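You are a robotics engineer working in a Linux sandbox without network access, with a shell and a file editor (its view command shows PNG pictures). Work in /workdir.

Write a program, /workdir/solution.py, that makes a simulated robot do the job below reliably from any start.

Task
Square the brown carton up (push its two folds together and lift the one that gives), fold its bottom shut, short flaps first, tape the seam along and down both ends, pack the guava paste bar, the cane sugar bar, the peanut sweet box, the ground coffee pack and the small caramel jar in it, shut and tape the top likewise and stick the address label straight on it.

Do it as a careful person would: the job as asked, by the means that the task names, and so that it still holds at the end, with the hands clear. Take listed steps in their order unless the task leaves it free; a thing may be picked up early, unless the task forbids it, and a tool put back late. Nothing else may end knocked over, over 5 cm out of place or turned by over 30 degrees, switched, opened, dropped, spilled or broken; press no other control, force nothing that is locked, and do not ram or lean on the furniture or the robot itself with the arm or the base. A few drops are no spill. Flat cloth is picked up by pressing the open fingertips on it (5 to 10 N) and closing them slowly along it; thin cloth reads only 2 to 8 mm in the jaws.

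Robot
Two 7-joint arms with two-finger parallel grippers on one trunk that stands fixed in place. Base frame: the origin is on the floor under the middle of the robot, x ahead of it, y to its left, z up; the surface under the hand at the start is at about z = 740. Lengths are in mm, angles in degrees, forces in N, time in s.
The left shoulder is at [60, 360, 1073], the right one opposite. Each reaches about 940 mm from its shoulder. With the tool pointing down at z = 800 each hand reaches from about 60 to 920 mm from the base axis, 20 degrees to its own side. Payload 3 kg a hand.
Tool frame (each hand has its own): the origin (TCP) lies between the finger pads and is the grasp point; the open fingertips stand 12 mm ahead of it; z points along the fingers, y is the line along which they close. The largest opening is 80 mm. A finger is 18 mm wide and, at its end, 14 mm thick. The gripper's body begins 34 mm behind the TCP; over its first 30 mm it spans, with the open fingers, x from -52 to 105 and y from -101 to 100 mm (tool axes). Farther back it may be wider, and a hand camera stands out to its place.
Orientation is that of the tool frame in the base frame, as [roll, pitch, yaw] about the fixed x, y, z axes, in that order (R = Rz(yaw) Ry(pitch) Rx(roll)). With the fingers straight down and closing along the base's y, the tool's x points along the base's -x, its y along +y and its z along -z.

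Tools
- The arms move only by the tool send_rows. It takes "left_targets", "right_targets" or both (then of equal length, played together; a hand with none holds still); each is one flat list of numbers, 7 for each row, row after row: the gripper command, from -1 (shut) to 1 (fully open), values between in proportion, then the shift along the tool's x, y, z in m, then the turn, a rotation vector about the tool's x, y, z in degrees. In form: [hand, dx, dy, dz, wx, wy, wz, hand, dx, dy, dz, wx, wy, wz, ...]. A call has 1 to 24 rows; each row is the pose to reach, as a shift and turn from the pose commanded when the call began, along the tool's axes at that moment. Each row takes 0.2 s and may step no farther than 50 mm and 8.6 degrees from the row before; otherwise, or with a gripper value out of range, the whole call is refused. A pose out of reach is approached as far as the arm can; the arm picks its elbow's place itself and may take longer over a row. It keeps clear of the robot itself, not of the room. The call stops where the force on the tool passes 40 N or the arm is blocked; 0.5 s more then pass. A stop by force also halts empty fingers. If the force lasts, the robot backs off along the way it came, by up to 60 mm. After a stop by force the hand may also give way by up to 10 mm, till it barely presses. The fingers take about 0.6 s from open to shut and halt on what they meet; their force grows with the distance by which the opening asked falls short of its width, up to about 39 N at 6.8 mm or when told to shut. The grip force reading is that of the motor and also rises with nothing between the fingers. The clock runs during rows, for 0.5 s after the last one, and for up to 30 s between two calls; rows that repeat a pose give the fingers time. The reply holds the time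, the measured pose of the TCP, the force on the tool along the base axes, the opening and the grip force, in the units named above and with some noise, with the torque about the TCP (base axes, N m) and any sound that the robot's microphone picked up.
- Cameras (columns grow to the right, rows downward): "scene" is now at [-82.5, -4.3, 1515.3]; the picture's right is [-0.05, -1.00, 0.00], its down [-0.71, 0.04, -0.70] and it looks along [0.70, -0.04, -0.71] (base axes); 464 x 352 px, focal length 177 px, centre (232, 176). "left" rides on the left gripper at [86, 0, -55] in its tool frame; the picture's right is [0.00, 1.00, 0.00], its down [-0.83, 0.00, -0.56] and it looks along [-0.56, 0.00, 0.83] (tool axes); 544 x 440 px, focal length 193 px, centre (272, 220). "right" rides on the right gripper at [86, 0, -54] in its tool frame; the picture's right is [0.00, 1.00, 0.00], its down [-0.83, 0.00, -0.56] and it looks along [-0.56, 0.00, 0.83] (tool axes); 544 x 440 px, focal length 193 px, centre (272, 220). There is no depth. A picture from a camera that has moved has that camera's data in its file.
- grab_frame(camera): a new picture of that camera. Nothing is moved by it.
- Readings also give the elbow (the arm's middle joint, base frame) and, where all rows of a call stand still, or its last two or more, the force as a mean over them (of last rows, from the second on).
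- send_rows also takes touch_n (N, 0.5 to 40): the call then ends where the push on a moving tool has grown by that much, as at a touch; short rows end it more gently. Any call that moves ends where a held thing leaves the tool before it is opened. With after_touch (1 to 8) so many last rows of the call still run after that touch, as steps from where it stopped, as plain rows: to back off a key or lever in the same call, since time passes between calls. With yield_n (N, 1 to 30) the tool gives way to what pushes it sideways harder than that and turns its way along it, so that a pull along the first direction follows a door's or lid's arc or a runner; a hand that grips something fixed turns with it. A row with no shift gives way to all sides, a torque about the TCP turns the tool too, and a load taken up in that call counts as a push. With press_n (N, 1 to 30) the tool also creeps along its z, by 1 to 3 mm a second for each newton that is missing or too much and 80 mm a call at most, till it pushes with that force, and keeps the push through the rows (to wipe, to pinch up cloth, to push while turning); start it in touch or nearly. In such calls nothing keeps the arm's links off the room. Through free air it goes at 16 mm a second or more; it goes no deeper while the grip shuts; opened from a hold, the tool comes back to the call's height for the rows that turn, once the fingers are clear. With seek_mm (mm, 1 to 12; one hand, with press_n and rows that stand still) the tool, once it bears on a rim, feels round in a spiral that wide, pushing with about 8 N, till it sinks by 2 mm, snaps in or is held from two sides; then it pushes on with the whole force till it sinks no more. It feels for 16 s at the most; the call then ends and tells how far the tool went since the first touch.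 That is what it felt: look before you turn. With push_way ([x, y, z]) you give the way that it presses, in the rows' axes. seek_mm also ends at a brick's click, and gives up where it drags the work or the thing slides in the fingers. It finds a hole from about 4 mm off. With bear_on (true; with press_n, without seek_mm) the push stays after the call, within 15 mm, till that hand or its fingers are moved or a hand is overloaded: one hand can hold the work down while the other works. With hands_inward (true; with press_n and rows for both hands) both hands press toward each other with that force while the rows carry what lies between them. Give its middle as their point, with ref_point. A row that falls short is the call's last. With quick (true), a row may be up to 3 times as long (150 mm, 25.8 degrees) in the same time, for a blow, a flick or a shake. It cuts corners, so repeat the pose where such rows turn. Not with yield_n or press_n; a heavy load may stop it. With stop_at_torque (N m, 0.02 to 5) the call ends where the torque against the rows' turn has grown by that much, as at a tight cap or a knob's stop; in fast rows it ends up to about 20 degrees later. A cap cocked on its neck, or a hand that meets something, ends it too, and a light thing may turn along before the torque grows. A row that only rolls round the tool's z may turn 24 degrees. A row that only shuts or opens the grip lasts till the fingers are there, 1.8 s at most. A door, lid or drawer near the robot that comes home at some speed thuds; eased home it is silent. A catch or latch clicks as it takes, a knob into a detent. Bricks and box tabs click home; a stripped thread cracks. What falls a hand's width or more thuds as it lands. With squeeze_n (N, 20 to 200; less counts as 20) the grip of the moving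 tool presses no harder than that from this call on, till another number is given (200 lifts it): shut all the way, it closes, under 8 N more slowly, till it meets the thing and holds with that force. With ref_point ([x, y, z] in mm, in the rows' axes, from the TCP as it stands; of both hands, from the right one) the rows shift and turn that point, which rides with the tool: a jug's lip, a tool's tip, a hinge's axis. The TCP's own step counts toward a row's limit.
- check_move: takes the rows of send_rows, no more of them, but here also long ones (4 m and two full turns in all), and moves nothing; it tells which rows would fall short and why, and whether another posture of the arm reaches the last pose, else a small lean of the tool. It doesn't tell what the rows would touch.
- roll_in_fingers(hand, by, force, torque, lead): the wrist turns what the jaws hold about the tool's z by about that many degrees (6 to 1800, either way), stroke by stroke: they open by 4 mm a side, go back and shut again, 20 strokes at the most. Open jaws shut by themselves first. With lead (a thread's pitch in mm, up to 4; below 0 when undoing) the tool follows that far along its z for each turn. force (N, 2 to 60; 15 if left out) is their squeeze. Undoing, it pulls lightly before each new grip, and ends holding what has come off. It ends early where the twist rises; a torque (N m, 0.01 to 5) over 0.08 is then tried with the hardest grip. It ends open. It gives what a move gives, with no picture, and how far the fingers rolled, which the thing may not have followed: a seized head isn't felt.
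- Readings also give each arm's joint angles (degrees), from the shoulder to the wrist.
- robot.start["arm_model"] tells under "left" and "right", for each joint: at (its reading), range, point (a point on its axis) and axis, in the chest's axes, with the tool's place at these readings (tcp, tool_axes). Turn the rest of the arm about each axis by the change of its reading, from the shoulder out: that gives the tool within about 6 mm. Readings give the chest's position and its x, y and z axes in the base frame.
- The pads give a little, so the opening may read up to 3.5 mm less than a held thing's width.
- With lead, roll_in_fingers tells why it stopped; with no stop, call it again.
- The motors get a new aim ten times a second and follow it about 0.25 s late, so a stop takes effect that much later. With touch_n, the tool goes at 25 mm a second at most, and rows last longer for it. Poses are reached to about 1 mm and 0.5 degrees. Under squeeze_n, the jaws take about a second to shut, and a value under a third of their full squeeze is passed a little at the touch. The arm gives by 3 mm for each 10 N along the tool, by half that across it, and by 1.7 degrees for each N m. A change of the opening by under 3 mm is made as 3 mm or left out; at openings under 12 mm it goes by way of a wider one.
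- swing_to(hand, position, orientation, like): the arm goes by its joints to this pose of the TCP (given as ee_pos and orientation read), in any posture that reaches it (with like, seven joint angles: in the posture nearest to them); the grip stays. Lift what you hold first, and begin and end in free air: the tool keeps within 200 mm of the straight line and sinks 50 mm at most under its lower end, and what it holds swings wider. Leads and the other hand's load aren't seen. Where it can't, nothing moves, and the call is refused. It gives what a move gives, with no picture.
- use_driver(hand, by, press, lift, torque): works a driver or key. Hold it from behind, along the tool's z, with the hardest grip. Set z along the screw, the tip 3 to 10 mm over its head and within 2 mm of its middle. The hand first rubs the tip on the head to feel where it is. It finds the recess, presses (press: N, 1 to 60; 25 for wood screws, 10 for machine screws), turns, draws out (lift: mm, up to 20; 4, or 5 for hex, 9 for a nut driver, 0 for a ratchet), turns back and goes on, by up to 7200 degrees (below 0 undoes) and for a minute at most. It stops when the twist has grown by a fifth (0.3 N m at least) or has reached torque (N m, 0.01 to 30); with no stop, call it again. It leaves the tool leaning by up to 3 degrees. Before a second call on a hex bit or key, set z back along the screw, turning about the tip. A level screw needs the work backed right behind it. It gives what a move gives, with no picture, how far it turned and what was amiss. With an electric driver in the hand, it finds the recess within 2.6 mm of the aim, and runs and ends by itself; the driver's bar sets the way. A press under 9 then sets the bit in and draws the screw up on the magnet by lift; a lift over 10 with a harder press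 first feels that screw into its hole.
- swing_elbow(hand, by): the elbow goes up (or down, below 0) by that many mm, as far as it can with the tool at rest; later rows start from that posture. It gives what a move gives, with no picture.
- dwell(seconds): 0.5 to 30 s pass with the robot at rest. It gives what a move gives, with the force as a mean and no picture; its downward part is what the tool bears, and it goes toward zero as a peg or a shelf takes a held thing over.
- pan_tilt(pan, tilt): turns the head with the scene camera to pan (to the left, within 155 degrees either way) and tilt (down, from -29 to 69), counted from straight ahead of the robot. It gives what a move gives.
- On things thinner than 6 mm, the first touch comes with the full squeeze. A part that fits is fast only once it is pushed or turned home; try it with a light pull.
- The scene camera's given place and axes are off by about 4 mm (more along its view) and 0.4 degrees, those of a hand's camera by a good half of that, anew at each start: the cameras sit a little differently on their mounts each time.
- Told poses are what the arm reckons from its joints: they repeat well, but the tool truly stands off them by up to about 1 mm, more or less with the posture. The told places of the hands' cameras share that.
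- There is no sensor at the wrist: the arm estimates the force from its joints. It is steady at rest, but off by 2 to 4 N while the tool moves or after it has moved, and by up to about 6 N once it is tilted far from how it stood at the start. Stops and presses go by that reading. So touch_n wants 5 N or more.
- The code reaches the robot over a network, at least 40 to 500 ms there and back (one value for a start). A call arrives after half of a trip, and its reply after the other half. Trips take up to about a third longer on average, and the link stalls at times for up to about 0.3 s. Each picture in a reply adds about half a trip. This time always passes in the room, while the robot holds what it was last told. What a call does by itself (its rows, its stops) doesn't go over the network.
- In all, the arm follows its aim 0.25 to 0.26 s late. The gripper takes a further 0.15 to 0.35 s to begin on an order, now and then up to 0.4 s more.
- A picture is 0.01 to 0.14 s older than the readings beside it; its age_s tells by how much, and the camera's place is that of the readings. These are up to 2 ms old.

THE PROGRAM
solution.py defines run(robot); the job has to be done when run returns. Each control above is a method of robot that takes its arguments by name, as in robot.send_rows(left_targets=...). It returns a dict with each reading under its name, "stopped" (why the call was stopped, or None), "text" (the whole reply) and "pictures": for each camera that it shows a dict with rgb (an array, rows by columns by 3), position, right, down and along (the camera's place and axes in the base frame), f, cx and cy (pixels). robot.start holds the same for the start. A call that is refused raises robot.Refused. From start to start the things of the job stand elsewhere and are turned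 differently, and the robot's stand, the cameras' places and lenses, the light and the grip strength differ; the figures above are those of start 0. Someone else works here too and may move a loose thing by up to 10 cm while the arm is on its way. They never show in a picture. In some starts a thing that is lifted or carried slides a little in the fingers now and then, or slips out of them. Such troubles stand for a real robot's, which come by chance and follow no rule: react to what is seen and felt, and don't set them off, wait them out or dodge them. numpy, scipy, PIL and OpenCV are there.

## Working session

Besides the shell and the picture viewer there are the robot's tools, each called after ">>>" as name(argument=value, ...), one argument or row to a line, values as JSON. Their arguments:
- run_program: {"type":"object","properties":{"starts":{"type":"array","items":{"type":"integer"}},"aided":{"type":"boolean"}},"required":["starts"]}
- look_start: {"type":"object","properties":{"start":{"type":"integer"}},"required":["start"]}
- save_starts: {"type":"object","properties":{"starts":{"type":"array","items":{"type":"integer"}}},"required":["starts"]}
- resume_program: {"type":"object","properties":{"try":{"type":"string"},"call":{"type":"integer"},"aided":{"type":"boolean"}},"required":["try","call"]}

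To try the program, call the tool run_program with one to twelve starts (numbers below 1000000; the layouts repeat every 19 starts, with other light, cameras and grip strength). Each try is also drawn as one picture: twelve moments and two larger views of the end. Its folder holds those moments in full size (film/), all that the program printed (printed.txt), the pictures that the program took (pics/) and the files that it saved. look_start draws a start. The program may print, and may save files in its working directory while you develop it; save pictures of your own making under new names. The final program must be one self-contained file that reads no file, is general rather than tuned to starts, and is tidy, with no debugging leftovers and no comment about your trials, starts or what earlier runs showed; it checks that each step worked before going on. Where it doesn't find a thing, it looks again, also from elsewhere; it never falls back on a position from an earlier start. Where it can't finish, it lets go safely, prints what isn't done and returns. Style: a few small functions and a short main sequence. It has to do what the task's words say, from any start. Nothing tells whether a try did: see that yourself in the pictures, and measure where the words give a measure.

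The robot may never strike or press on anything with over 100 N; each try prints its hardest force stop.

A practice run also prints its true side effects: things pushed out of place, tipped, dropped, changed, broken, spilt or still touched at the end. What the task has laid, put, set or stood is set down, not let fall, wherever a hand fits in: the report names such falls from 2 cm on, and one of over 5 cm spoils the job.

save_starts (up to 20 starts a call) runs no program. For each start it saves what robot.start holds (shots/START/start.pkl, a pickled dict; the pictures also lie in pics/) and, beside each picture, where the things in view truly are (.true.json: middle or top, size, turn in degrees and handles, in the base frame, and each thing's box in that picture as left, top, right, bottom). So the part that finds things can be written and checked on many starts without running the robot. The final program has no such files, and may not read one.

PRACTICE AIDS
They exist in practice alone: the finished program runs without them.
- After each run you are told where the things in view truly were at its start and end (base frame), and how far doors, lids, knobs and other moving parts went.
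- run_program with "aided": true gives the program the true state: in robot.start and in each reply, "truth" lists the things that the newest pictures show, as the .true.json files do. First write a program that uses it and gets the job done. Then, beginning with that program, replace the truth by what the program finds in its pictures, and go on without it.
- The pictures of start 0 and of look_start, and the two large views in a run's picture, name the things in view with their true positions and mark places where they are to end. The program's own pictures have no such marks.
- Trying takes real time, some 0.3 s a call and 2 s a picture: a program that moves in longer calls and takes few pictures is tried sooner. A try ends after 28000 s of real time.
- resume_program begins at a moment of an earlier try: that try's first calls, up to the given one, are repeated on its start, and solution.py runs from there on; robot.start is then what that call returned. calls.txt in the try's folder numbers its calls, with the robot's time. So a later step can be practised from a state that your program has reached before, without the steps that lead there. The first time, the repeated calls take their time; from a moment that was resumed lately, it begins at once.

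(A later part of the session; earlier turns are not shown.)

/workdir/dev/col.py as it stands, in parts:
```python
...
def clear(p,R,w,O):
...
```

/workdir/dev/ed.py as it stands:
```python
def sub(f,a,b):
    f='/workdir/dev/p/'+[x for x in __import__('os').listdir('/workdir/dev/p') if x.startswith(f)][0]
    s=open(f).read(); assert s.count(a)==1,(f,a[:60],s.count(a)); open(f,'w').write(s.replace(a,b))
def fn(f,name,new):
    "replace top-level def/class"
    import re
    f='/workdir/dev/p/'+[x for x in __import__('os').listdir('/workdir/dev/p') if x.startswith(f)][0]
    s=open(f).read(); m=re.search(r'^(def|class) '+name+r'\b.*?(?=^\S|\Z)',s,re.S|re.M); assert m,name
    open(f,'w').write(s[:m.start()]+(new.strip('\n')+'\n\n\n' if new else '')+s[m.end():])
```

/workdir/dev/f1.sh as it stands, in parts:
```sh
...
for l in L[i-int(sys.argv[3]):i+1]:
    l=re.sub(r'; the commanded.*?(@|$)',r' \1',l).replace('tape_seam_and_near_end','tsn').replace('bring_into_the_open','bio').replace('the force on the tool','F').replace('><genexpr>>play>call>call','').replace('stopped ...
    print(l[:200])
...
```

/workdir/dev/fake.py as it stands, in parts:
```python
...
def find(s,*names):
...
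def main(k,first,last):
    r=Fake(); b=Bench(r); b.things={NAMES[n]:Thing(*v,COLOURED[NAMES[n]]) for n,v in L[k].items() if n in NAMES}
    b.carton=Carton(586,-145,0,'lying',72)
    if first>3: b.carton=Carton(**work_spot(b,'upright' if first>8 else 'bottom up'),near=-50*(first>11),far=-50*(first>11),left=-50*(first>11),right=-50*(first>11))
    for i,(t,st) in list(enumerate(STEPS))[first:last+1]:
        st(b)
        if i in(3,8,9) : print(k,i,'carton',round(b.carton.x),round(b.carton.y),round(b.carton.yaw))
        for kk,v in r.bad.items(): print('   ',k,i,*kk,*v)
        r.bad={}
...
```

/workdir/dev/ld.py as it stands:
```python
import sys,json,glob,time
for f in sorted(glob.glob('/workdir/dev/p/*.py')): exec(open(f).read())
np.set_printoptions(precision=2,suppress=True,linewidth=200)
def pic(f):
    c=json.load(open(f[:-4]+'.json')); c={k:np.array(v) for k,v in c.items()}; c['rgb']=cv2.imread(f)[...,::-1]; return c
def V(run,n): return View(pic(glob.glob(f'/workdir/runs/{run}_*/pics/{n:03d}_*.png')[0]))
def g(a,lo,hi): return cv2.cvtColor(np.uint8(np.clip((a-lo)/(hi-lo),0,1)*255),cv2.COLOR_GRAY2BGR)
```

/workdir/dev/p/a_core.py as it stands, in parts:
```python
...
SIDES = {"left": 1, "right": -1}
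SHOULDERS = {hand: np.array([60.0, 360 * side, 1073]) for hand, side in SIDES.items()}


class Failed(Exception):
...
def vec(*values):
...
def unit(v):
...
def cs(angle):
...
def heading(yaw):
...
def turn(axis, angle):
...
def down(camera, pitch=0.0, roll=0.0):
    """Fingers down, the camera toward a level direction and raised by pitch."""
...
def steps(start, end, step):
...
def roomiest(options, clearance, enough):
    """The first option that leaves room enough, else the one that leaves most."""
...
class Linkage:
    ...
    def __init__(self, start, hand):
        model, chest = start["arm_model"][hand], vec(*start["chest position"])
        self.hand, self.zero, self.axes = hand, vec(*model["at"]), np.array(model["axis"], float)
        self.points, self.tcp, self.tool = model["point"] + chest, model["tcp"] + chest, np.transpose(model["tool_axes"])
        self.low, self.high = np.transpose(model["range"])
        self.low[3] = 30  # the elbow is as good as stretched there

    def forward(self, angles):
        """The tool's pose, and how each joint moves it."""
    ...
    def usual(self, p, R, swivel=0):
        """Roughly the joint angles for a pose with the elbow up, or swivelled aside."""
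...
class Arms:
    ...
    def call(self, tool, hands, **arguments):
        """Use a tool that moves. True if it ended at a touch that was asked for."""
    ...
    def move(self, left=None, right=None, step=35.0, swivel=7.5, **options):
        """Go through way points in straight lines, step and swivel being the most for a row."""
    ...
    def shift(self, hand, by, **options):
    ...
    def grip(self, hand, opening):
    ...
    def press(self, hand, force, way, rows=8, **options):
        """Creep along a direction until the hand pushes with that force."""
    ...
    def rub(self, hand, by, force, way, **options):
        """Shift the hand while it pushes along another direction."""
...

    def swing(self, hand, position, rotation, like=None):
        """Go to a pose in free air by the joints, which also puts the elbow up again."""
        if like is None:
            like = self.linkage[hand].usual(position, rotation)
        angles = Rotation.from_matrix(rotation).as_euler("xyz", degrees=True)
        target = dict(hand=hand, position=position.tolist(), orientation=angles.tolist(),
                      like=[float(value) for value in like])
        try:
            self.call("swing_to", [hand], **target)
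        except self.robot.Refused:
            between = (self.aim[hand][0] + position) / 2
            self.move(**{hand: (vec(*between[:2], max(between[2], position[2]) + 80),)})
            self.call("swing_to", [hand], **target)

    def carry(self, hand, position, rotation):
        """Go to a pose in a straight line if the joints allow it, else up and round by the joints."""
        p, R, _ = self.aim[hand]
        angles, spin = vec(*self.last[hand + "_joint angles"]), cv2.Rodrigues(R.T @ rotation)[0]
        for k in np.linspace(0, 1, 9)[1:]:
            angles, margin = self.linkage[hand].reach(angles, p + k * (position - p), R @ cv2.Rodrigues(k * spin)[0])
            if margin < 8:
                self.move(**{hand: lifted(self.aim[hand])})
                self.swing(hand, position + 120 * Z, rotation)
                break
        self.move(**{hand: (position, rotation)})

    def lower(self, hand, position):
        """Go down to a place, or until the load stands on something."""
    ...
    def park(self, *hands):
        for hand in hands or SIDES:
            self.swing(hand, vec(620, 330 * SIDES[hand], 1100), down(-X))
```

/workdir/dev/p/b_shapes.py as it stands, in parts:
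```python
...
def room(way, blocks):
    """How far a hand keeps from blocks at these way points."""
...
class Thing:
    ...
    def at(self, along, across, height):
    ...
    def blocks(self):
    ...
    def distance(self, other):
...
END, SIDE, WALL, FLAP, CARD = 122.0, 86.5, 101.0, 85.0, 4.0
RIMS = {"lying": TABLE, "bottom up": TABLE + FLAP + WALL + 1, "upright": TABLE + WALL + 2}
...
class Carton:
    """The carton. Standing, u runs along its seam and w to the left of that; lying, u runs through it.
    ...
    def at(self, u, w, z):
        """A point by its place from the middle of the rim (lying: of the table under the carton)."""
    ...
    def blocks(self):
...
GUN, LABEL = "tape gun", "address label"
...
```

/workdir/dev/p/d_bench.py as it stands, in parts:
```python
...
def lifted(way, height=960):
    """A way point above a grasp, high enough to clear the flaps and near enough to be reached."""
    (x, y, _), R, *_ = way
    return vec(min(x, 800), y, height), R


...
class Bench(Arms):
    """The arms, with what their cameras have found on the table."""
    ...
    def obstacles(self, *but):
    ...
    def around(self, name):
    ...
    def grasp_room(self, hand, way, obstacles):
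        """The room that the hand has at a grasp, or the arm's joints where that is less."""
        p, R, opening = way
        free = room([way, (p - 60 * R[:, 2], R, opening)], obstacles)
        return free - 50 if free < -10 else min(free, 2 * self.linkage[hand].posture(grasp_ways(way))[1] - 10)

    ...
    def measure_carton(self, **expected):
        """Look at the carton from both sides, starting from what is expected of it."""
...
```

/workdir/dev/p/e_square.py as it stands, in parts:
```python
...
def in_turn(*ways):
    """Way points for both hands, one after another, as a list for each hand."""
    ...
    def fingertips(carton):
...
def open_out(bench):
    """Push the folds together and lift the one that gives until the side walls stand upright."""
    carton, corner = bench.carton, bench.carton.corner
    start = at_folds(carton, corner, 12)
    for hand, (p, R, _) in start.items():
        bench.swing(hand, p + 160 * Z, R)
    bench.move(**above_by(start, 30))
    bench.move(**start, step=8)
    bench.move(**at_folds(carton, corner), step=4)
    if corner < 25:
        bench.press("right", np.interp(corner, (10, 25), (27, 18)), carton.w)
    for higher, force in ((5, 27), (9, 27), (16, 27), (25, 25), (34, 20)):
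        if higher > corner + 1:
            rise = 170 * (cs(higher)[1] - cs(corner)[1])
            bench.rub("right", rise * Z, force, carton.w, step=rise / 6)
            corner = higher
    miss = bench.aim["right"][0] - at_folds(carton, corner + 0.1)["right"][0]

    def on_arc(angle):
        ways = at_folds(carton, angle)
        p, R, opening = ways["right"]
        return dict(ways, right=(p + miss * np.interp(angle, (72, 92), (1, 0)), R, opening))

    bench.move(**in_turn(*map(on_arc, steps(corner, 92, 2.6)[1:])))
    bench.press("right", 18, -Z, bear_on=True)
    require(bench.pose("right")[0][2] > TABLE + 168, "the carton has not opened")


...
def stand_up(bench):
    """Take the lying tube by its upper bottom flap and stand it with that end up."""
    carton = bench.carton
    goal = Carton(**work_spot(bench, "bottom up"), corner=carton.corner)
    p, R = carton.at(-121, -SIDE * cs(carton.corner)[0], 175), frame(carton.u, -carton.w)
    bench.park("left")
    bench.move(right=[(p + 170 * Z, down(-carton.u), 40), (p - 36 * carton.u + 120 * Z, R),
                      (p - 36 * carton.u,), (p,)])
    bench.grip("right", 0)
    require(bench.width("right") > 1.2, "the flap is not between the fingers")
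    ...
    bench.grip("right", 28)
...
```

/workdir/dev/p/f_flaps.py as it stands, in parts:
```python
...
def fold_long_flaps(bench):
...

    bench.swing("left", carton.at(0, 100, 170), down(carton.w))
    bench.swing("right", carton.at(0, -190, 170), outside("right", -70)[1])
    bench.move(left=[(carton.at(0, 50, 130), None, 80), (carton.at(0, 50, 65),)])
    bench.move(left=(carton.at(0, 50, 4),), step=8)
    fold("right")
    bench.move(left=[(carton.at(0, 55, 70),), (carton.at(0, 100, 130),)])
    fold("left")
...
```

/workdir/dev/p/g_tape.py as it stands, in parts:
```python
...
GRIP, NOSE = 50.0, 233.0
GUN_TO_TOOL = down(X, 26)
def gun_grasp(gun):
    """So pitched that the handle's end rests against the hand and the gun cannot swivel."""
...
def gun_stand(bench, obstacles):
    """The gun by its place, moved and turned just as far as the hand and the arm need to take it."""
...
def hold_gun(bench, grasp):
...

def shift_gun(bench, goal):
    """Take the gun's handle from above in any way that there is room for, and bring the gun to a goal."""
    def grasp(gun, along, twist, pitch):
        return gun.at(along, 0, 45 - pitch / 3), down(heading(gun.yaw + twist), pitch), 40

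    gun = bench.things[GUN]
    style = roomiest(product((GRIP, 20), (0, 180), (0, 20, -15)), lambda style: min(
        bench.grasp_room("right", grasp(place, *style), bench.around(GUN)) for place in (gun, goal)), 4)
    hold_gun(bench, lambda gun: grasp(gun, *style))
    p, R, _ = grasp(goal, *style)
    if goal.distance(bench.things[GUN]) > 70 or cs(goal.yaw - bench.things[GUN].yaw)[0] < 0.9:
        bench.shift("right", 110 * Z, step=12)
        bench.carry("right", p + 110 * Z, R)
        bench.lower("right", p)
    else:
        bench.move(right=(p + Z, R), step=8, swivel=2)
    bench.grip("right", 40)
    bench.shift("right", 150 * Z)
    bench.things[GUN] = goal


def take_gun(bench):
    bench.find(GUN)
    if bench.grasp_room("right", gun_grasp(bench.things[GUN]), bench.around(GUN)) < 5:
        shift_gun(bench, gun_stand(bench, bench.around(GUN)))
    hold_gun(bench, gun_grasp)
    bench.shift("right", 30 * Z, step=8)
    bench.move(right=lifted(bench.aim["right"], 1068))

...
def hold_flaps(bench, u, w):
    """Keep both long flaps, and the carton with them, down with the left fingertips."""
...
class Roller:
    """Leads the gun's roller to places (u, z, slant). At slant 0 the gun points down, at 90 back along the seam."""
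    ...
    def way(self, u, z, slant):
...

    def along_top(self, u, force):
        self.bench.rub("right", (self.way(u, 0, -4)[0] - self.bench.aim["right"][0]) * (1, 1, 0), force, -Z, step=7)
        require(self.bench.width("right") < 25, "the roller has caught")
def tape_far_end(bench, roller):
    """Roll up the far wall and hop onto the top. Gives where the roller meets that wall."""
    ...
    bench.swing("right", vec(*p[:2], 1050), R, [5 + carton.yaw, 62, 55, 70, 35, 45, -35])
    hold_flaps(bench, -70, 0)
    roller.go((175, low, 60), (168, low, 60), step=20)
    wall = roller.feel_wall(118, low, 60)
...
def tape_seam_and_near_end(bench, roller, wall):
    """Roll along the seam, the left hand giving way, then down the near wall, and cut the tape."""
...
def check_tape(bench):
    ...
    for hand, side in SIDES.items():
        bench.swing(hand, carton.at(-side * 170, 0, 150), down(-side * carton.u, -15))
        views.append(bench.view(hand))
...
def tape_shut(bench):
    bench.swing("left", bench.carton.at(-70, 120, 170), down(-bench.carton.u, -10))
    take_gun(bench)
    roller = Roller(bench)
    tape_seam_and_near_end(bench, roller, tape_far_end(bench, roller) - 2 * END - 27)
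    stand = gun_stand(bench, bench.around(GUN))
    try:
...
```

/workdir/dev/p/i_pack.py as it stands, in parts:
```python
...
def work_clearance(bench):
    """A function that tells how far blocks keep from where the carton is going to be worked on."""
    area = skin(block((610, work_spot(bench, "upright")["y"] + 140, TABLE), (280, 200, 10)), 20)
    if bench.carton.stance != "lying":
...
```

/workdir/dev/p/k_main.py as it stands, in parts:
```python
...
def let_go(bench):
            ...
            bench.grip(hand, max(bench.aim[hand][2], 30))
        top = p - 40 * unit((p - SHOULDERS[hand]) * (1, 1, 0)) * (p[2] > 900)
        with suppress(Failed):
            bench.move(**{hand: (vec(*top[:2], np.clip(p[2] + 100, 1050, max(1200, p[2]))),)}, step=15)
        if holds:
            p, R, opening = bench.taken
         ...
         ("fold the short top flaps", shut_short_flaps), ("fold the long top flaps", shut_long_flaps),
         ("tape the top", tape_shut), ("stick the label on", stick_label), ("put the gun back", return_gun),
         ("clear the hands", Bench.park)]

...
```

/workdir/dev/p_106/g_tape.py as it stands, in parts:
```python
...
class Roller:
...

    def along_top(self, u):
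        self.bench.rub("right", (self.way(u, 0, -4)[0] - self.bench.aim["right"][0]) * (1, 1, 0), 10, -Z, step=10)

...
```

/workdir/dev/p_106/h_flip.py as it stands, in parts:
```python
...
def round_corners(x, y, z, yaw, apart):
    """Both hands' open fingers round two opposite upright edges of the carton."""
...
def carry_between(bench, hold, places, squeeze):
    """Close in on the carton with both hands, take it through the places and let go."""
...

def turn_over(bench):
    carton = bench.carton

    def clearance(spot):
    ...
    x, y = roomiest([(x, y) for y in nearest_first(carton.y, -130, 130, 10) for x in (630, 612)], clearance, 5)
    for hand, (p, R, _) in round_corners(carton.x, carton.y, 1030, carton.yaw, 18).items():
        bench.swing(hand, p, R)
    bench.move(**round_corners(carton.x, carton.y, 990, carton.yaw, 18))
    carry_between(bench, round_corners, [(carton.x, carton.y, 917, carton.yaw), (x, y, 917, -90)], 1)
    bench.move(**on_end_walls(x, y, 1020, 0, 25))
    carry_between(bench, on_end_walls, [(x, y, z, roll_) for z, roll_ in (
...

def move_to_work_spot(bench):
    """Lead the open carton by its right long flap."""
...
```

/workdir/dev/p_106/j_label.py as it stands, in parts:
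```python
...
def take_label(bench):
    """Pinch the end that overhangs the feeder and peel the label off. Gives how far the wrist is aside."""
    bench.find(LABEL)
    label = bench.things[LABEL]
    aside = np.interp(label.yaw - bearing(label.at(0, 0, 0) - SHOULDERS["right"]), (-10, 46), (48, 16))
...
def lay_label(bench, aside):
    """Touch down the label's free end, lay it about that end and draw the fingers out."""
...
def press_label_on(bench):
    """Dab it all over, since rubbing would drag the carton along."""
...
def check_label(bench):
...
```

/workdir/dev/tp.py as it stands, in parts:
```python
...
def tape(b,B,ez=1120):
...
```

```bash
cd /workdir/dev; grep -n "STEP 7" -A46 ../runs/109_start101/log.txt | cut -c1-170 | sed 's/; the commanded.*//' ; ls ../runs/109_start101/pics | sed -n 20,50p | tr '\n' ' '
```

```text
140:STEP 7 tape the bottom n=135 t=275
141-  136 t279 tape_shut>swing l[650 124 1098] F[0 1 0] w50.2 q[27 9 -6 105 6 57 -27]
142-  137 t282 lookouts>swing r[620 -330 1100] F[0 0 0] w50.2 q[-3 1 6 113 0 66 3]
143-FIT 138 tape gun 0.87 649 -392 -1 | err 3.0 -2.5 -1.1 tilt 0
144-  139 t288 approach>swing r[642 -392 976] F[0 0 -1] w50.2 q[-6 6 4 137 3 11 -185]
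145-  140 t289 hold_gun>approach r[642 -393 886] F[1 1 0] w40.3
146-FIT 141 tape gun 0.89 648 -389 -1 | err 2.2 0.8 -0.9 tilt 0
147-  142 t290 hold_gun>take r[680 -390 805] F[-1 -1 0] w40.3
148-  143 t293 hold_gun>take r[698 -390 769] F[-1 0 -1] w40.3
149-  144 t295 take>grip r[698 -390 768] F[-1 0 -2] w22.0
150-  145 t296 tape_shut>take_gun r[698 -390 798] F[-2 0 -7] w22.0
151-  146 t299 tape_shut>take_gun r[698 -391 1068] F[0 0 -6] w22.0
152-  147 t302 tape_shut>tape_far_end r[744 -325 1102] F[1 2 -2] w0.0 heard: thud stopped in row 12 (right hand): the held thing left the tool
153-FAIL 7 tape the bottom Slipped it slipped out of the fingers @ tape_shut>tape_far_end>move><genexpr>>play>call>call
154-    bbf=52 btf=1 fbf=34 ftf=1 lbf=87 lw=89 rbf=88
155-  151 t304 let_go>grip r[744 -325 1102] F[1 2 -2] w30.0
156-  152 t307 let_go r[704 -327 1200] F[2 1 -3] w30.0
157-  153 t311 park>swing r[620 -330 1100] F[0 0 -1] w30.0 q[-1 1 4 113 0 66 3]
158-  154 t312 let_go>grip l[650 124 1097] F[-2 0 0] w50.2
159-  155 t315 let_go l[613 138 1197] F[0 0 -3] w50.2
160-  156 t317 park>swing l[620 330 1100] F[0 2 -1] w50.2 q[17 1 -14 113 0 66 3]
161-  157 t320 measure_carton>swing l[601 208 1190] F[-2 1 -2] w50.2 q[19 -3 -10 107 22 74 -87]
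162-  158 t323 measure_carton>swing r[600 -231 1190] F[2 -1 0] w30.0 q[2 -4 4 107 23 75 -90]
163-FIT 159 card 0.98 bottom up 614 -9 -44.7 c90 flaps [91 91 34 50] | true in [615 -13 921] yaw 136.0 bw [548 -70 876] bbf=52 btf=1 fbf=34 ftf=1 lbf=87 ltf=1 lw=89 rbf=8
164:STEP 7 tape the bottom n=160 t=323
165-  161 t326 tape_shut>swing l[649 125 1097] F[-1 0 -1] w50.2 q[8 9 13 106 2 56 -24]
166-  162 t329 lookouts>swing r[620 -330 1100] F[0 -1 0] w30.0 q[-1 1 4 113 0 66 3]
167-FIT 163 tape gun 0.76 755 -73 -120 | err 2.8 2.0 -1.2 tilt 0
168-FIT 163 tape gun 0.76 756 -74 -122 | err 4.0 1.0 -3.0 tilt 0
169-FIT 163 tape gun 0.29 756 -73 58 | err 4.0 2.0 176.5 tilt 0
170-  164 t333 approach>swing r[744 -90 1005] F[0 1 0] w30.0 q[20 38 2 73 -1 70 -38]
171-  165 t334 hold_gun>approach r[747 -90 939] F[-2 -1 4] w39.9 stopped in row 3 (right hand): the force on the tool passed its limit at 40 N (the readings are from afte
172-FAIL 7 tape the bottom Failed stopped in row 3 (right hand): the force on the tool passed its limit at 40 N (the readings are from after the stop)
173-    bbf=59 fbf=58 ftf=1 lbf=88 ltf=1 lw=90 rbf=88
174-  169 t337 let_go>grip r[747 -90 939] F[-2 -1 4] w39.9
175-  170 t339 let_go r[710 -104 1048] F[0 1 -1] w39.9
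176-  171 t341 park>swing r[620 -330 1100] F[0 0 -1] w39.9 q[4 1 -1 113 0 66 3]
177-  172 t342 let_go>grip l[648 125 1097] F[0 0 -1] w50.2
178-  173 t345 let_go l[611 140 1197] F[0 1 -2] w50.2
179-  174 t346 park>swing l[620 330 1100] F[-1 0 0] w50.2 q[-1 1 4 113 0 66 4]
180-  175 t349 measure_carton>swing l[600 211 1190] F[-1 0 -2] w50.2 q[3 -3 6 107 23 74 -88]
181-  176 t352 measure_carton>swing r[600 -229 1190] F[0 1 0] w39.9 q[7 -4 0 107 23 75 -89]
182-FIT 177 card 0.98 bottom up 626 -2 -39.5 c92 flaps [91 91 34 48] | true in [627 1 922] yaw 140.0 bw [568 -69 876] bbf=48 fbf=35 ftf=1 lbf=87 ltf=1 lw=90 rbf=87
183:STEP 7 tape the bottom n=178 t=352
184-  179 t355 tape_shut>swing l[648 134 1097] F[0 0 -1] w50.2 q[37 8 -17 107 7 56 -23]
185-  180 t358 lookouts>swing r[620 -330 1100] F[0 1 0] w39.9 q[4 1 -1 113 0 66 3]
186-FIT 181 tape gun 0.71 754 -73 -120 | err 1.8 2.0 -1.0 tilt 0
187-FIT 181 tape gun 0.71 756 -76 -122 | err 4.0 -1.5 -3.0 tilt 0
188-FIT 181 tape gun 0.24 759 -72 53 | err 7.0 2.8 172.2 tilt 0
189-  182 t362 approach>swing r[727 -119 1006] F[0 0 2] w39.9 q[14 26 4 95 11 48 -48]
190-  183 t363 hold_gun>approach r[726 -120 916] F[0 1 2] w39.9
191-FIT 184 tape gun 0.91 751 -80 -120 | err -1.2 -5.0 -1.2 tilt 0
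192-  185 t365 hold_gun>take r[735 -116 901] F[1 1 6] w39.9 stopped in row 3 (right hand): the force on the tool passed its limit at 40 N (the readings are from after the
193-FAIL 7 tape the bottom Failed stopped in row 3 (right hand): the force on the tool passed its limit at 40 N (the readings are from after the stop)
194-    bbf=84 btf=-1 fbf=34 ftf=1 lbf=89 ltf=1 lw=90 rbf=89
195-  189 t367 let_go>grip r[735 -116 901] F[-1 -1 6] w39.9
196-  190 t370 let_go r[696 -130 1047] F[0 1 -1] w39.9
197-  191 t372 park>swing r[620 -330 1100] F[0 2 -1] w39.9 q[8 1 -5 113 0 66 3]
198-  192 t374 let_go>grip l[648 134 1097] F[0 0 -2] w50.2
199-  193 t376 let_go l[610 148 1198] F[-1 1 -1] w50.2
200-  194 t378 park>swing l[620 330 1100] F[-2 -1 0] w50.2 q[26 1 -23 113 0 66 3]
201-  195 t381 measure_carton>swing l[600 217 1190] F[-1 0 -2] w50.2 q[11 -4 -3 107 22 74 -88]
202-  196 t384 measure_carton>swing r[600 -222 1190] F[1 1 0] w39.9 q[11 -4 -4 107 22 74 -88]
203-FIT 197 card 0.98 bottom up 620 9 -38.3 c91 flaps [91 91 34 50] | true in [618 9 921] yaw 141.0 bw [563 -58 876] bbf=52 btf=-1 fbf=34 ftf=2 lbf=87 ltf=1 lw=90 rbf=88
204:STEP 7 tape the bottom n=198 t=384
205-  199 t388 tape_shut>swing l[640 146 1097] F[0 1 -1] w50.2 q[31 6 -12 110 6 55 -22]
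206-  200 t391 lookouts>swing r[620 -331 1100] F[-1 0 1] w39.9 q[7 1 -4 113 0 66 3]
207-FIT 201 tape gun 0.75 754 -74 -120 | err 1.8 1.0 -1.0 tilt 0
208-FIT 201 tape gun 0.76 757 -73 -121 | err 5.0 2.0 -2.0 tilt 0
209-FIT 201 tape gun 0.50 456 -784 -186 | err -296.0 -709.0 -67.0 tilt 0
210-  202 t395 approach>swing r[728 -120 1005] F[0 0 0] w39.9 q[14 26 4 95 11 48 -48]
211-  203 t396 hold_gun>approach r[727 -121 917] F[1 -1 1] w39.9
212-FIT 204 tape gun 0.91 751 -80 -120 | err -1.2 -5.0 -1.0 tilt 0
213-  205 t398 hold_gun>take r[736 -113 901] F[-1 1 5] w39.9 stopped in row 3 (right hand): the force on the tool passed its limit at 45 N (the readings are from after th
214-FAIL 7 tape the bottom Failed stopped in row 3 (right hand): the force on the tool passed its limit at 45 N (the readings are from after the stop)
215-    bbf=80 btf=-1 fbf=34 ftf=2 lbf=89 ltf=1 lw=90 rbf=89
216-  209 t400 let_go>grip r[736 -114 903] F[-1 2 5] w39.9
217-  210 t403 let_go r[696 -127 1048] F[-1 0 -2] w39.9
218-  211 t405 park>swing r[620 -330 1100] F[0 0 -1] w39.9 q[8 1 -5 113 0 66 3]
219-  212 t407 let_go>grip l[640 146 1097] F[-1 1 -2] w50.2
220-  213 t409 let_go l[603 160 1196] F[0 0 -2] w50.2
221-  214 t411 park>swing l[620 331 1100] F[-1 1 -1] w50.2 q[21 1 -18 113 0 66 3]
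222-  215 t414 measure_carton>swing l[600 229 1190] F[-1 0 -1] w50.2 q[6 -4 0 108 23 74 -89]
223-  216 t417 measure_carton>swing r[600 -211 1190] F[3 1 -1] w39.9 q[11 -3 -3 107 22 74 -87]
224-FIT 217 card 0.98 bottom up 623 14 -37.6 c91 flaps [91 91 34 50] | true in [620 15 921] yaw 142.0 bw [566 -53 876] bbf=52 btf=-1 fbf=34 ftf=2 lbf=87 ltf=1 lw=90 rbf=8
225:STEP 7 tape the bottom n=218 t=417
226-  219 t420 tape_shut>swing l[640 152 1097] F[0 0 -2] w50.2 q[33 6 -15 110 6 55 -22]
227-  220 t423 lookouts>swing r[620 -331 1100] F[1 -1 -2] w39.9 q[7 1 -4 113 0 66 3]
228-FIT 221 tape gun 0.77 754 -74 -120 | err 2.5 1.0 -1.0 tilt 0
229-FIT 221 tape gun 0.77 757 -73 -121 | err 5.0 2.0 -2.0 tilt 0
230-FIT 221 tape gun 0.50 456 -784 -192 | err -296.0 -709.0 -73.0 tilt 0
231-  222 t427 approach>swing r[728 -121 1005] F[0 1 -2] w39.9 q[14 26 4 95 11 48 -49]
232-  223 t428 hold_gun>approach r[728 -121 917] F[0 -1 1] w39.9
233-FIT 224 tape gun 0.92 750 -80 -120 | err -1.5 -4.5 -1.0 tilt 0
234-  225 t430 hold_gun>take r[738 -113 902] F[0 0 4] w39.9 stopped in row 3 (right hand): the force on the tool passed its limit at 61 N (the readings are from after the
235-FAIL 7 tape the bottom Failed stopped in row 3 (right hand): the force on the tool passed its limit at 61 N (the readings are from after the stop)
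236-    bbf=76 btf=-1 fbf=34 ftf=2 lbf=89 ltf=1 lw=90 rbf=89
237-  229 t432 let_go>grip r[737 -113 903] F[-2 -2 3] w39.9
238-  230 t435 let_go r[698 -126 1049] F[0 -1 -1] w39.9
239-  231 t437 park>swing r[620 -331 1100] F[0 0 -1] w39.9 q[8 1 -6 113 0 66 3]
240-  232 t439 let_go>grip l[640 152 1098] F[-1 0 -2] w50.2
241-  233 t441 let_go l[603 165 1197] F[0 0 -2] w50.2
242-  234 t443 park>swing l[620 331 1100] F[0 -1 0] w50.2 q[24 1 -21 113 0 66 3]
243-  235 t446 measure_carton>swing l[600 234 1190] F[-2 0 -2] w50.2 q[7 -4 -1 108 23 75 -90]
244-  236 t449 measure_carton>swing r[600 -206 1190] F[1 2 0] w39.9 q[12 -3 -3 107 22 74 -87]
245-FIT 237 card 0.98 bottom up 627 18 -35.9 c91 flaps [87 91 33 50] | true in [625 19 921] yaw 144.0 bw [572 -50 876] bbf=52 btf=-1 fbf=34 ftf=2 lbf=87 ltf=1 lw=89 rbf=8
246:STEP 7 tape the bottom n=238 t=449
247-  239 t452 tape_shut>swing l[641 156 1097] F[-1 1 -1] w50.2 q[31 6 -12 110 5 55 -20]
248-  240 t455 lookouts>swing r[620 -330 1100] F[-2 1 -1] w39.9 q[8 1 -5 113 0 66 3]
249-FIT 241 tape gun 0.76 756 -74 -122 | err 3.5 1.0 -2.5 tilt 0
250-FIT 241 tape gun 0.77 756 -73 -121 | err 3.5 2.0 -2.0 tilt 0
251-FIT 241 tape gun 0.50 456 -784 -186 | err -296.0 -709.0 -67.0 tilt 0
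252-  242 t459 approach>swing r[712 -145 1006] F[0 0 -2] w39.9 q[10 22 8 102 10 46 -49]
253-  243 t460 hold_gun>approach r[712 -145 916] F[1 0 0] w39.9
254-FIT 244 tape gun 0.88 755 -76 -121 | err 3.2 -1.0 -1.9 tilt 0
255-  245 t462 hold_gun>take r[724 -128 827] F[0 1 0] w39.9
256-  246 t464 hold_gun>take r[730 -119 790] F[0 -1 0] w39.9
257-  247 t466 take>grip r[730 -120 790] F[1 -1 0] w21.7
258-  248 t469 take_gun>shift_gun r[729 -119 900] F[0 1 -6] w21.7
259-  249 t473 shift_gun>carry r[697 -390 901] F[1 0 -5] w21.7
260-  250 t478 shift_gun>lower r[699 -390 790] F[0 -2 -2] w21.7
261-  251 t480 shift_gun>grip r[699 -390 790] F[-1 0 0] w39.9
262-  252 t481 take_gun>shift_gun r[699 -390 940] F[1 -1 -2] w39.9
263-  253 t484 approach>swing r[641 -389 976] F[-2 0 -2] w39.9 q[-6 6 4 137 3 11 -184]
264-  254 t485 hold_gun>approach r[642 -390 887] F[0 0 -2] w39.9
265-FIT 255 tape gun 0.88 651 -389 -1 | err 1.0 0.0 -0.1 tilt 0
266-  256 t487 hold_gun>take r[684 -390 805] F[0 -1 -1] w39.9
267-  257 t489 hold_gun>take r[700 -390 768] F[0 0 0] w39.9
268-  258 t491 take>grip r[701 -390 769] F[1 0 0] w22.0
269-  259 t492 tape_shut>take_gun r[700 -389 798] F[0 0 -5] w22.0
270-  260 t495 tape_shut>take_gun r[700 -390 1068] F[-1 0 -7] w22.0
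271-  261 t499 tape_shut>tape_far_end r[779 -242 1130] F[1 3 -5] w22.0
272-  262 t502 tape_far_end>swing r[910 -188 1049] F[1 2 -4] w22.0 q[-13 77 52 30 29 66 -30]
273-  263 t504 tape_far_end>hold_flaps l[570 58 1003] F[-1 0 2] w79.8
274-  264 t507 tape_far_end>hold_flaps l[571 58 948] F[-1 -1 4] w80.2
275-  265 t509 hold_flaps>press l[572 60 928] F[-4 2 23] w80.2
276-  266 t512 tape_far_end>go r[907 -185 956] F[2 2 -5] w22.0 right hand out of reach, approached as far as the arm can: row 6 (row 6: the arm is stretched; short by 9.0
277-FAIL 7 tape the bottom Failed a pose was out of reach @ tape_shut>tape_far_end>go>move><genexpr>>play>call>call>require
278-    bbf=67 fbf=66 ftf=1 lbf=88 ltf=1 lw=90 rbf=98
279-  270 t515 let_go r[867 -194 1056] F[3 2 -6] w22.0
280-  271 t516 let_go>carry r[806 -208 965] F[19 -14 9] w23.9
281-  272 t516 carry>swing r[806 -208 965] F[19 -14 9] w23.9 q[-48 76 72 89 20 38 -40]
282-  273 t520 carry>swing r[746 -277 1276] F[2 2 -4] w22.0
283-  274 t520 carry>swing r[746 -277 1276] F[2 2 -4] w22.0 q[-66 52 89 91 24 54 -20]
284-  275 t521 let_go r[706 -281 1276] F[0 2 -6] w22.0
285-  276 t524 let_go>carry r[706 -281 960] F[1 2 -4] w22.0
286-  277 t530 carry>swing r[701 -390 1200] F[-1 0 -7] w22.0 q[-13 0 10 108 1 46 -182]
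287-  278 t532 let_go>carry r[701 -390 1080] F[-1 1 -5] w22.0
288-  279 t535 let_go r[702 -389 799] F[0 0 -4] w22.0
289-  280 t537 let_go>lower r[702 -390 770] F[-1 -1 0] w22.0
290-  281 t540 let_go>grip r[702 -390 770] F[-1 0 2] w39.9
291-  282 t542 let_go r[701 -390 998] F[-1 0 -3] w39.9
292-  283 t547 park>swing r[620 -329 1100] F[-1 -1 0] w39.9 q[-1 1 4 113 0 66 3]
--
299:STEP 7 tape the bottom n=290 t=561
300-  291 t564 tape_shut>swing l[656 210 1097] F[1 1 -1] w80.2 q[-2 6 15 110 3 55 -27]
301-  292 t567 lookouts>swing r[620 -330 1100] F[-2 0 0] w39.9 q[-1 1 4 113 0 66 3]
302-FIT 293 tape gun 0.85 653 -392 -2 | err 4.0 -3.0 -0.9 tilt 0
303-  294 t573 approach>swing r[646 -392 975] F[0 0 -2] w39.9 q[-5 6 2 136 1 12 -183]
304-  295 t574 hold_gun>approach r[646 -392 887] F[-1 0 0] w39.9
305-FIT 296 tape gun 0.88 650 -388 -2 | err 1.0 1.0 -0.9 tilt 0
306-  297 t576 hold_gun>take r[682 -389 805] F[-1 1 -1] w39.9
307-  298 t578 hold_gun>take r[700 -390 769] F[-2 2 0] w39.9
308-  299 t580 take>grip r[700 -390 769] F[-1 1 0] w22.0
309-  300 t582 tape_shut>take_gun r[700 -390 798] F[-2 0 -5] w22.0
310-  301 t584 tape_shut>take_gun r[700 -391 1067] F[-1 0 -6] w22.0
311-  302 t589 tape_shut>tape_far_end r[782 -189 1130] F[0 2 -6] w22.0
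312-  303 t591 tape_far_end>swing r[909 -145 1050] F[1 2 -6] w22.0 q[-16 74 56 44 27 54 -31]
313-  304 t593 tape_far_end>hold_flaps l[581 116 1002] F[-1 0 0] w80.2
314-  305 t595 tape_far_end>hold_flaps l[582 115 951] F[0 -1 9] w79.4
315-  306 t598 hold_flaps>press l[582 115 941] F[-6 4 25] w78.7
316-  307 t600 tape_far_end>go r[903 -139 947] F[2 1 -5] w22.0
317-  308 t603 feel_wall>go r[876 -120 947] F[2 0 -5] w22.0 heard: rip stopped in row 11 (right hand): the force on the tool changed by as much as was asked; the commande
318-FELT feel_wall 133.4
319-  309 t605 tape_far_end>go r[879 -120 969] F[2 1 -3] w22.0 heard: rip
320-  310 t609 tape_far_end>go r[818 -71 1105] F[2 2 -5] w22.0
321-  311 t611 tape_far_end>elbow r[819 -72 1105] F[1 1 -5] w22.0 q[-36 83 89 85 -52 27 -6]
322-  312 t613 tape_far_end>go r[778 -40 1128] F[1 1 -5] w22.0
323-  313 t614 tape_far_end>elbow r[779 -40 1128] F[1 1 -6] w22.0 q[-38 84 93 92 -78 28 6]
324-  314 t616 tape_far_end>go r[736 -6 1134] F[0 1 -7] w22.0
325-  315 t618 feel_top>press r[735 -6 1126] F[3 2 6] w22.0
326-FELT feel_top -1.3
327-  316 t621 along_top>rub r[669 45 1126] F[2 2 4] w22.0 heard: rip, rip
328-  317 t623 tape_seam_and_near_end>release_flaps l[581 116 965] F[-2 0 -2] w80.2
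329-  318 t626 tape_seam_and_near_end>release_flaps l[619 473 1097] F[-1 0 0] w80.2
330-  319 t631 along_top>rub r[558 134 1124] F[-1 0 9] w22.0 heard: rip, rip, rip
331-  320 t636 tape_seam_and_near_end>go r[395 264 1004] F[0 0 -6] w22.0 heard: rip
332-  321 t638 tape_seam_and_near_end>go r[387 271 983] F[0 2 -4] w22.0
333-  322 t642 tape_seam_and_near_end>hold_flaps l[680 70 1001] F[-1 0 0] w80.2
334-  323 t644 tape_seam_and_near_end>hold_flaps l[679 71 945] F[-1 0 -1] w80.2
335-  324 t646 hold_flaps>press l[679 71 941] F[-5 4 23] w79.8
336-  325 t650 tape_seam_and_near_end>go r[396 262 947] F[-5 6 -4] w22.0 heard: rip, rip, rip
337-  326 t655 tape_seam_and_near_end>go r[453 218 1038] F[-1 2 -5] w22.0
338-  327 t656 tape_seam_and_near_end>go r[456 216 1038] F[0 1 -6] w22.0
339-  328 t657 tape_seam_and_near_end>go r[457 214 1039] F[-4 4 -6] w22.0 heard: snap
340-  329 t659 tape_seam_and_near_end>go r[416 248 1013] F[-1 1 -6] w22.0
341-  330 t661 tape_seam_and_near_end>release_flaps l[679 71 962] F[-1 1 -3] w80.2
342-  331 t665 tape_seam_and_near_end>release_flaps l[618 473 1093] F[-1 0 -1] w80.2
343-  332 t668 tape_shut>tape_seam_and_near_end r[543 147 1024] F[0 1 -3] w22.0
344-  333 t674 tape_shut>put_gun_down r[698 -389 799] F[-1 0 0] w0.0 heard: thud stopped in row 22 (right hand): the held thing left the tool
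345-  334 t676 let_go>grip r[698 -389 799] F[-1 1 0] w30.0
018_left.png 019_right.json 019_right.png 050_left.json 050_left.png 051_right.json 051_right.png 069_left.json 069_left.png 070_right.json 070_right.png 079_left.json 079_left.png 080_right.json 080_right.png 095_left.json 095_left.png 096_right.json 096_right.png 107_scene.json 107_scene.png 108_left.json 108_left.png 109_right.json 109_right.png 119_left.json 119_left.png 121_right.json 121_right.png 131_scene.json 131_scene.png 
```

```bash
cd /workdir/dev; cp -r p p_109; cat > e16.py <<'E'
from ed import sub,fn
sub('a_','''SHOULDERS = {hand: np.array([60.0, 360 * side, 1073]) for hand, side in SIDES.items()}
''','''SHOULDERS = {hand: np.array([60.0, 360 * side, 1073]) for hand, side in SIDES.items()}
RESTS = {hand: np.array([620.0, 330 * side, 1100]) for hand, side in SIDES.items()}
''')
sub('a_','''        self.low[3] = 30  # the elbow is as good as stretched there
''','''        self.low[3] = 30  # the elbow is as good as stretched there
        self.low[4], self.high[4] = -105, 105  # farther on, the wrist has flipped over
''')
s=open('p/a_core.py').read()
a=s.index('    def swing(self'); b=s.index('    def carry(self')
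s=s[:a]+'''    def withdraw(self, hand):
        """Go up and over to the hand's own side, as far as the arm gets without turning the hand."""
        p = self.aim[hand][0]
        nearer = p - 40 * unit((p - SHOULDERS[hand]) * (1, 1, 0)) * (p[2] > 900)
        height = np.clip(p[2] + 100, 1080, max(1200, p[2]))
        for place in (nearer, RESTS[hand]):
            with suppress(Failed):
                self.move(**{hand: (vec(*place[:2], height),)}, step=20)

    def swing(self, hand, position, rotation, like=None):
        """Go to a pose in free air by the joints, if need be by way of the hand's resting place."""
        def go(p, R, posture=None):
            posture = self.linkage[hand].usual(p, R) if posture is None else vec(*posture)
            self.call("swing_to", [hand], hand=hand, position=p.tolist(), like=posture.tolist(),
                      orientation=Rotation.from_matrix(R).as_euler("xyz", degrees=True).tolist())

        try:
            go(position, rotation, like)
        except self.robot.Refused:
            self.withdraw(hand)
            go(RESTS[hand], down(-X))
            go(position, rotation, like)

'''+s[b:]
s=s.replace('''            self.swing(hand, vec(620, 330 * SIDES[hand], 1100), down(-X))''','''            self.swing(hand, RESTS[hand], down(-X))''')
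open('p/a_core.py','w').write(s)
sub('d_','''    (x, y, _), R, *_ = way
    return vec(min(x, 800), y, height), R''','''    (x, y, z), R, *_ = way
    return vec(min(x, 800), y, max(z, height)), R''')
sub('d_','''        free = room([way, (p - 60 * R[:, 2], R, opening)], obstacles)''','''        free = room([(p - back * R[:, 2], R, opening) for back in (0, 60, 130)], obstacles)''')
sub('e_','''    bench.move(**in_turn(*map(on_arc, steps(corner, 92, 2.6)[1:])))''',
'''    bench.move(**in_turn(*(on_arc(angle) for angle in (*steps(2, 70, 2.6), *steps(71.3, 92, 1.3)) if angle > corner + 1)))''')
sub('f_','''    bench.swing("left", carton.at(0, 100, 170), down(carton.w))''','''    bench.swing("left", carton.at(0, 100, 170), down(carton.w, 8))''')
sub('f_','''[(carton.at(0, 50, 130), None, 80), (carton.at(0, 50, 65),)])
    bench.move(left=(carton.at(0, 50, 4),), step=8)''','''[(carton.at(0, 57, 130), None, 80), (carton.at(0, 57, 65),)])
    bench.move(left=(carton.at(0, 57, 5),), step=8)''')
sub('f_','''[(carton.at(0, 55, 70),), (carton.at(0, 100, 130),)]''','''[(carton.at(0, 60, 70),), (carton.at(0, 100, 130),)]''')
fn('g_','shift_gun','''
def shift_gun(bench, goal):
    """Take the gun's handle from above in any way that there is room for, and bring the gun to a goal."""
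    def grasp(gun, along, twist, pitch):
        return gun.at(along, 0, 45 - pitch / 3), down(heading(gun.yaw + twist), pitch), 40

    def best_style():
        return roomiest(product((GRIP, 20, -20), (0, 180), (0, 20, -15, 35)), lambda style: min(
            bench.grasp_room("right", grasp(place, *style), bench.around(GUN)) for place in (gun, goal)), 4)

    gun = bench.things[GUN]
    if room([grasp(gun, *best_style())], bench.carton.blocks()) < 2:
        aside = work_spot(bench)
        shift_carton(bench, aside["x"], aside["y"] + 110, aside["yaw"])
        bench.measure_carton()
    style = best_style()
    hold_gun(bench, lambda gun: grasp(gun, *style))
    p, R, _ = grasp(goal, *style)
    if goal.distance(bench.things[GUN]) > 70 or cs(goal.yaw - bench.things[GUN].yaw)[0] < 0.9:
        bench.shift("right", 110 * Z, step=12)
        bench.carry("right", p + 110 * Z, R)
        bench.lower("right", p)
    else:
        bench.move(right=(p + Z, R), step=8, swivel=2)
    bench.grip("right", 40)
    bench.shift("right", 150 * Z)
    bench.things[GUN] = goal
''')
fn('g_','take_gun','''
def lay_out_for_taping(bench):
    """See that gun and carton lie where both arms can work."""
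    bench.find(GUN)
    gun, stand = bench.things[GUN], gun_stand(bench, bench.obstacles(GUN))
    if gun.distance(stand) > 80 or bench.grasp_room("right", gun_grasp(gun), bench.around(GUN)) < 5:
        shift_gun(bench, gun_stand(bench, bench.around(GUN)))
    carton, spot = bench.carton, work_spot(bench)
    if np.hypot(carton.x - spot["x"], (carton.y - spot["y"]) / 2) > 18 or abs(carton.yaw - spot["yaw"]) > 5:
        shift_carton(bench, **spot)
        bench.measure_carton()


def take_gun(bench):
    hold_gun(bench, gun_grasp)
    bench.shift("right", 30 * Z, step=8)
    bench.move(right=lifted(bench.aim["right"], 1068))
''')
fn('g_','hold_flaps','''
def hold_down(bench, u, w, height):
    """Keep the long flaps, and the carton with them, down with the left fingertips."""
    carton = bench.carton
    bench.move(left=[(carton.at(u, 150, height + 45), None, 80), (carton.at(u, w, height + 45),), (carton.at(u, w, height),)])
    bench.move(left=(carton.at(u, w, 20),), step=8)
    bench.press("left", 24, -Z, rows=10, bear_on=True)
''')
fn('g_','release_flaps','''
def release(bench):
    bench.shift("left", 36 * Z, step=6)
    bench.shift("left", 170 * bench.carton.w + 90 * Z)
''')
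sub('g_','''    hold_flaps(bench, -70, 0)
''','''    hold_down(bench, -70, 0, 75)
''')
fn('g_','tape_seam_and_near_end','''
def tape_seam(bench, roller, wall):
    """Roll along the seam. Half way, the left hand gives way and holds the carton at its side instead."""
    carton = bench.carton
    roller.along_top(25)
    release(bench)
    bench.swing("left", carton.at(-70, 210, 110), down(carton.w, -25), [-35, 40, 60, 105, -15, 55, -105])
    hold_down(bench, -70, 70, 45)
    roller.along_top(wall + 19)


def tape_near_end(bench, roller, wall):
    """Hop round the edge, roll down the near wall and tip the blade into the tape."""
    carton = bench.carton
    roller.go((wall + 15, 19, -4), (wall - 1, 17, -35), (wall - 9, 6, -58), (wall - 9, -3, -80), step=12)
    roller.go(*[(wall + 9, -3, -80)] * 3, (wall + 9, -41, -80), step=4)
    bench.sounds.clear()
    roller.go((wall + 5, -41, -55), (wall + 4, -41, -43))
    for depth in range(7, 24, 4):
        if "snap" not in bench.sounds:
            roller.go((wall + depth, -41, -43))
    roller.go((wall - 15, -41, -55))
    bench.move(right=[roller.way(wall - 20, 50, -70), (carton.at(-130, -130, 100), turn(Z, carton.yaw) @ GUN_TO_TOOL)])
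    release(bench)
''')
sub('g_','''    def along_top(self, u, force):
        self.bench.rub("right", (self.way(u, 0, -4)[0] - self.bench.aim["right"][0]) * (1, 1, 0), force, -Z, step=7)''','''    def along_top(self, u):
        self.bench.rub("right", (self.way(u, 0, -4)[0] - self.bench.aim["right"][0]) * (1, 1, 0), 10, -Z, step=7)''')
sub('g_','''carton.at(-side * 170, 0, 150), down(-side * carton.u, -15))''','''carton.at(-side * 130, 0, 100), down(-side * carton.u, -5))''')
sub('g_','''    bench.swing("left", bench.carton.at(-70, 120, 170), down(-bench.carton.u, -10))
    take_gun(bench)
    roller = Roller(bench)
    tape_seam_and_near_end(bench, roller, tape_far_end(bench, roller) - 2 * END - 27)
''','''    lay_out_for_taping(bench)
    bench.swing("left", bench.carton.at(-70, 150, 170), down(-bench.carton.u, -10))
    take_gun(bench)
    roller = Roller(bench)
    wall = tape_far_end(bench, roller) - 2 * END - 27
    tape_seam(bench, roller, wall)
    tape_near_end(bench, roller, wall)
''')
fn('e_','work_spot','''
def work_spot(bench):
    """The standing carton, turned so that both arms get at its ends and placed clear of the gun."""
    y = max(-25, gun_stand(bench, bench.obstacles(GUN)).at(GRIP, 0, 0)[1] + 262)
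    return dict(x=626, y=y, yaw=np.interp(y, (-30, 70), (-45, -39)))
''')
sub('e_','''Carton(**work_spot(bench, "bottom up"), corner=carton.corner)''','''Carton(**work_spot(bench), stance="bottom up", corner=carton.corner)''')
sub('h_','''work_spot(bench, "upright")''','''work_spot(bench)''')
sub('i_','''work_spot(bench, "upright")''','''work_spot(bench)''')
sub('h_','''def turn_over(bench):
    carton = bench.carton
''','''def shift_carton(bench, x, y, yaw):
    """Slide the carton, its upper flaps folded in, along the table."""
    carton, z = bench.carton, RIMS[bench.carton.stance] - 10
    for hand, (p, R, _) in round_corners(carton.x, carton.y, 1030, carton.yaw, 18).items():
        bench.swing(hand, p, R)
    bench.move(**round_corners(carton.x, carton.y, z + 73, carton.yaw, 18))
    carry_between(bench, round_corners, [(carton.x, carton.y, z, carton.yaw), (x, y, z, yaw)], 1)
    bench.carton = replace(carton, x=x, y=y, yaw=yaw)


def turn_over(bench):
    carton = bench.carton
''')
sub('h_','''    for hand, (p, R, _) in round_corners(carton.x, carton.y, 1030, carton.yaw, 18).items():
        bench.swing(hand, p, R)
    bench.move(**round_corners(carton.x, carton.y, 990, carton.yaw, 18))
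    carry_between(bench, round_corners, [(carton.x, carton.y, 917, carton.yaw), (x, y, 917, -90)], 1)
    bench.move(**on_end''','''    shift_carton(bench, x, y, -90)
    bench.move(**on_end''')
sub('j_','''    bench.find(LABEL)
    label = bench.things[LABEL]''','''    bench.park("left")
    bench.find(LABEL)
    label = bench.things[LABEL]''')
fn('j_','stick_label','''
def place_label(bench):
    lay_label(bench, take_label(bench))


def stick_label(bench):
    press_label_on(bench)
    check_label(bench)
''')
sub('k_','''("stick the label on", stick_label), ("put the gun back", return_gun),
         ("clear the hands", Bench.park)]''','''("lay the label on it", place_label), ("press the label on", stick_label),
         ("put the gun back", return_gun), ("clear the hands", Bench.park)]''')
sub('k_','''        top = p - 40 * unit((p - SHOULDERS[hand]) * (1, 1, 0)) * (p[2] > 900)
        with suppress(Failed):
            bench.move(**{hand: (vec(*top[:2], np.clip(p[2] + 100, 1050, max(1200, p[2]))),)}, step=15)
''','''        bench.withdraw(hand)
''')
E
python3 e16.py; sed -i "s/Carton(\*\*work_spot(b,'upright' if first>8 else 'bottom up'),/Carton(**work_spot(b),stance='upright' if first>8 else 'bottom up',/" fake.py; timeout 550 python3 fake.py 0,2,4,7 4 8 2>&1 | tail -30
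```

```text
0 8 carton 612 60 -90
2 8 carton 612 -130 -90
4 8 carton 612 70 -90
7 8 carton 612 80 -90
```

```bash
cd /workdir/dev; TRACE="along_top go" ./bld.py dev 7 109_100 7
```

```text
resume 109_start100 call 134
built 1558 lines
```

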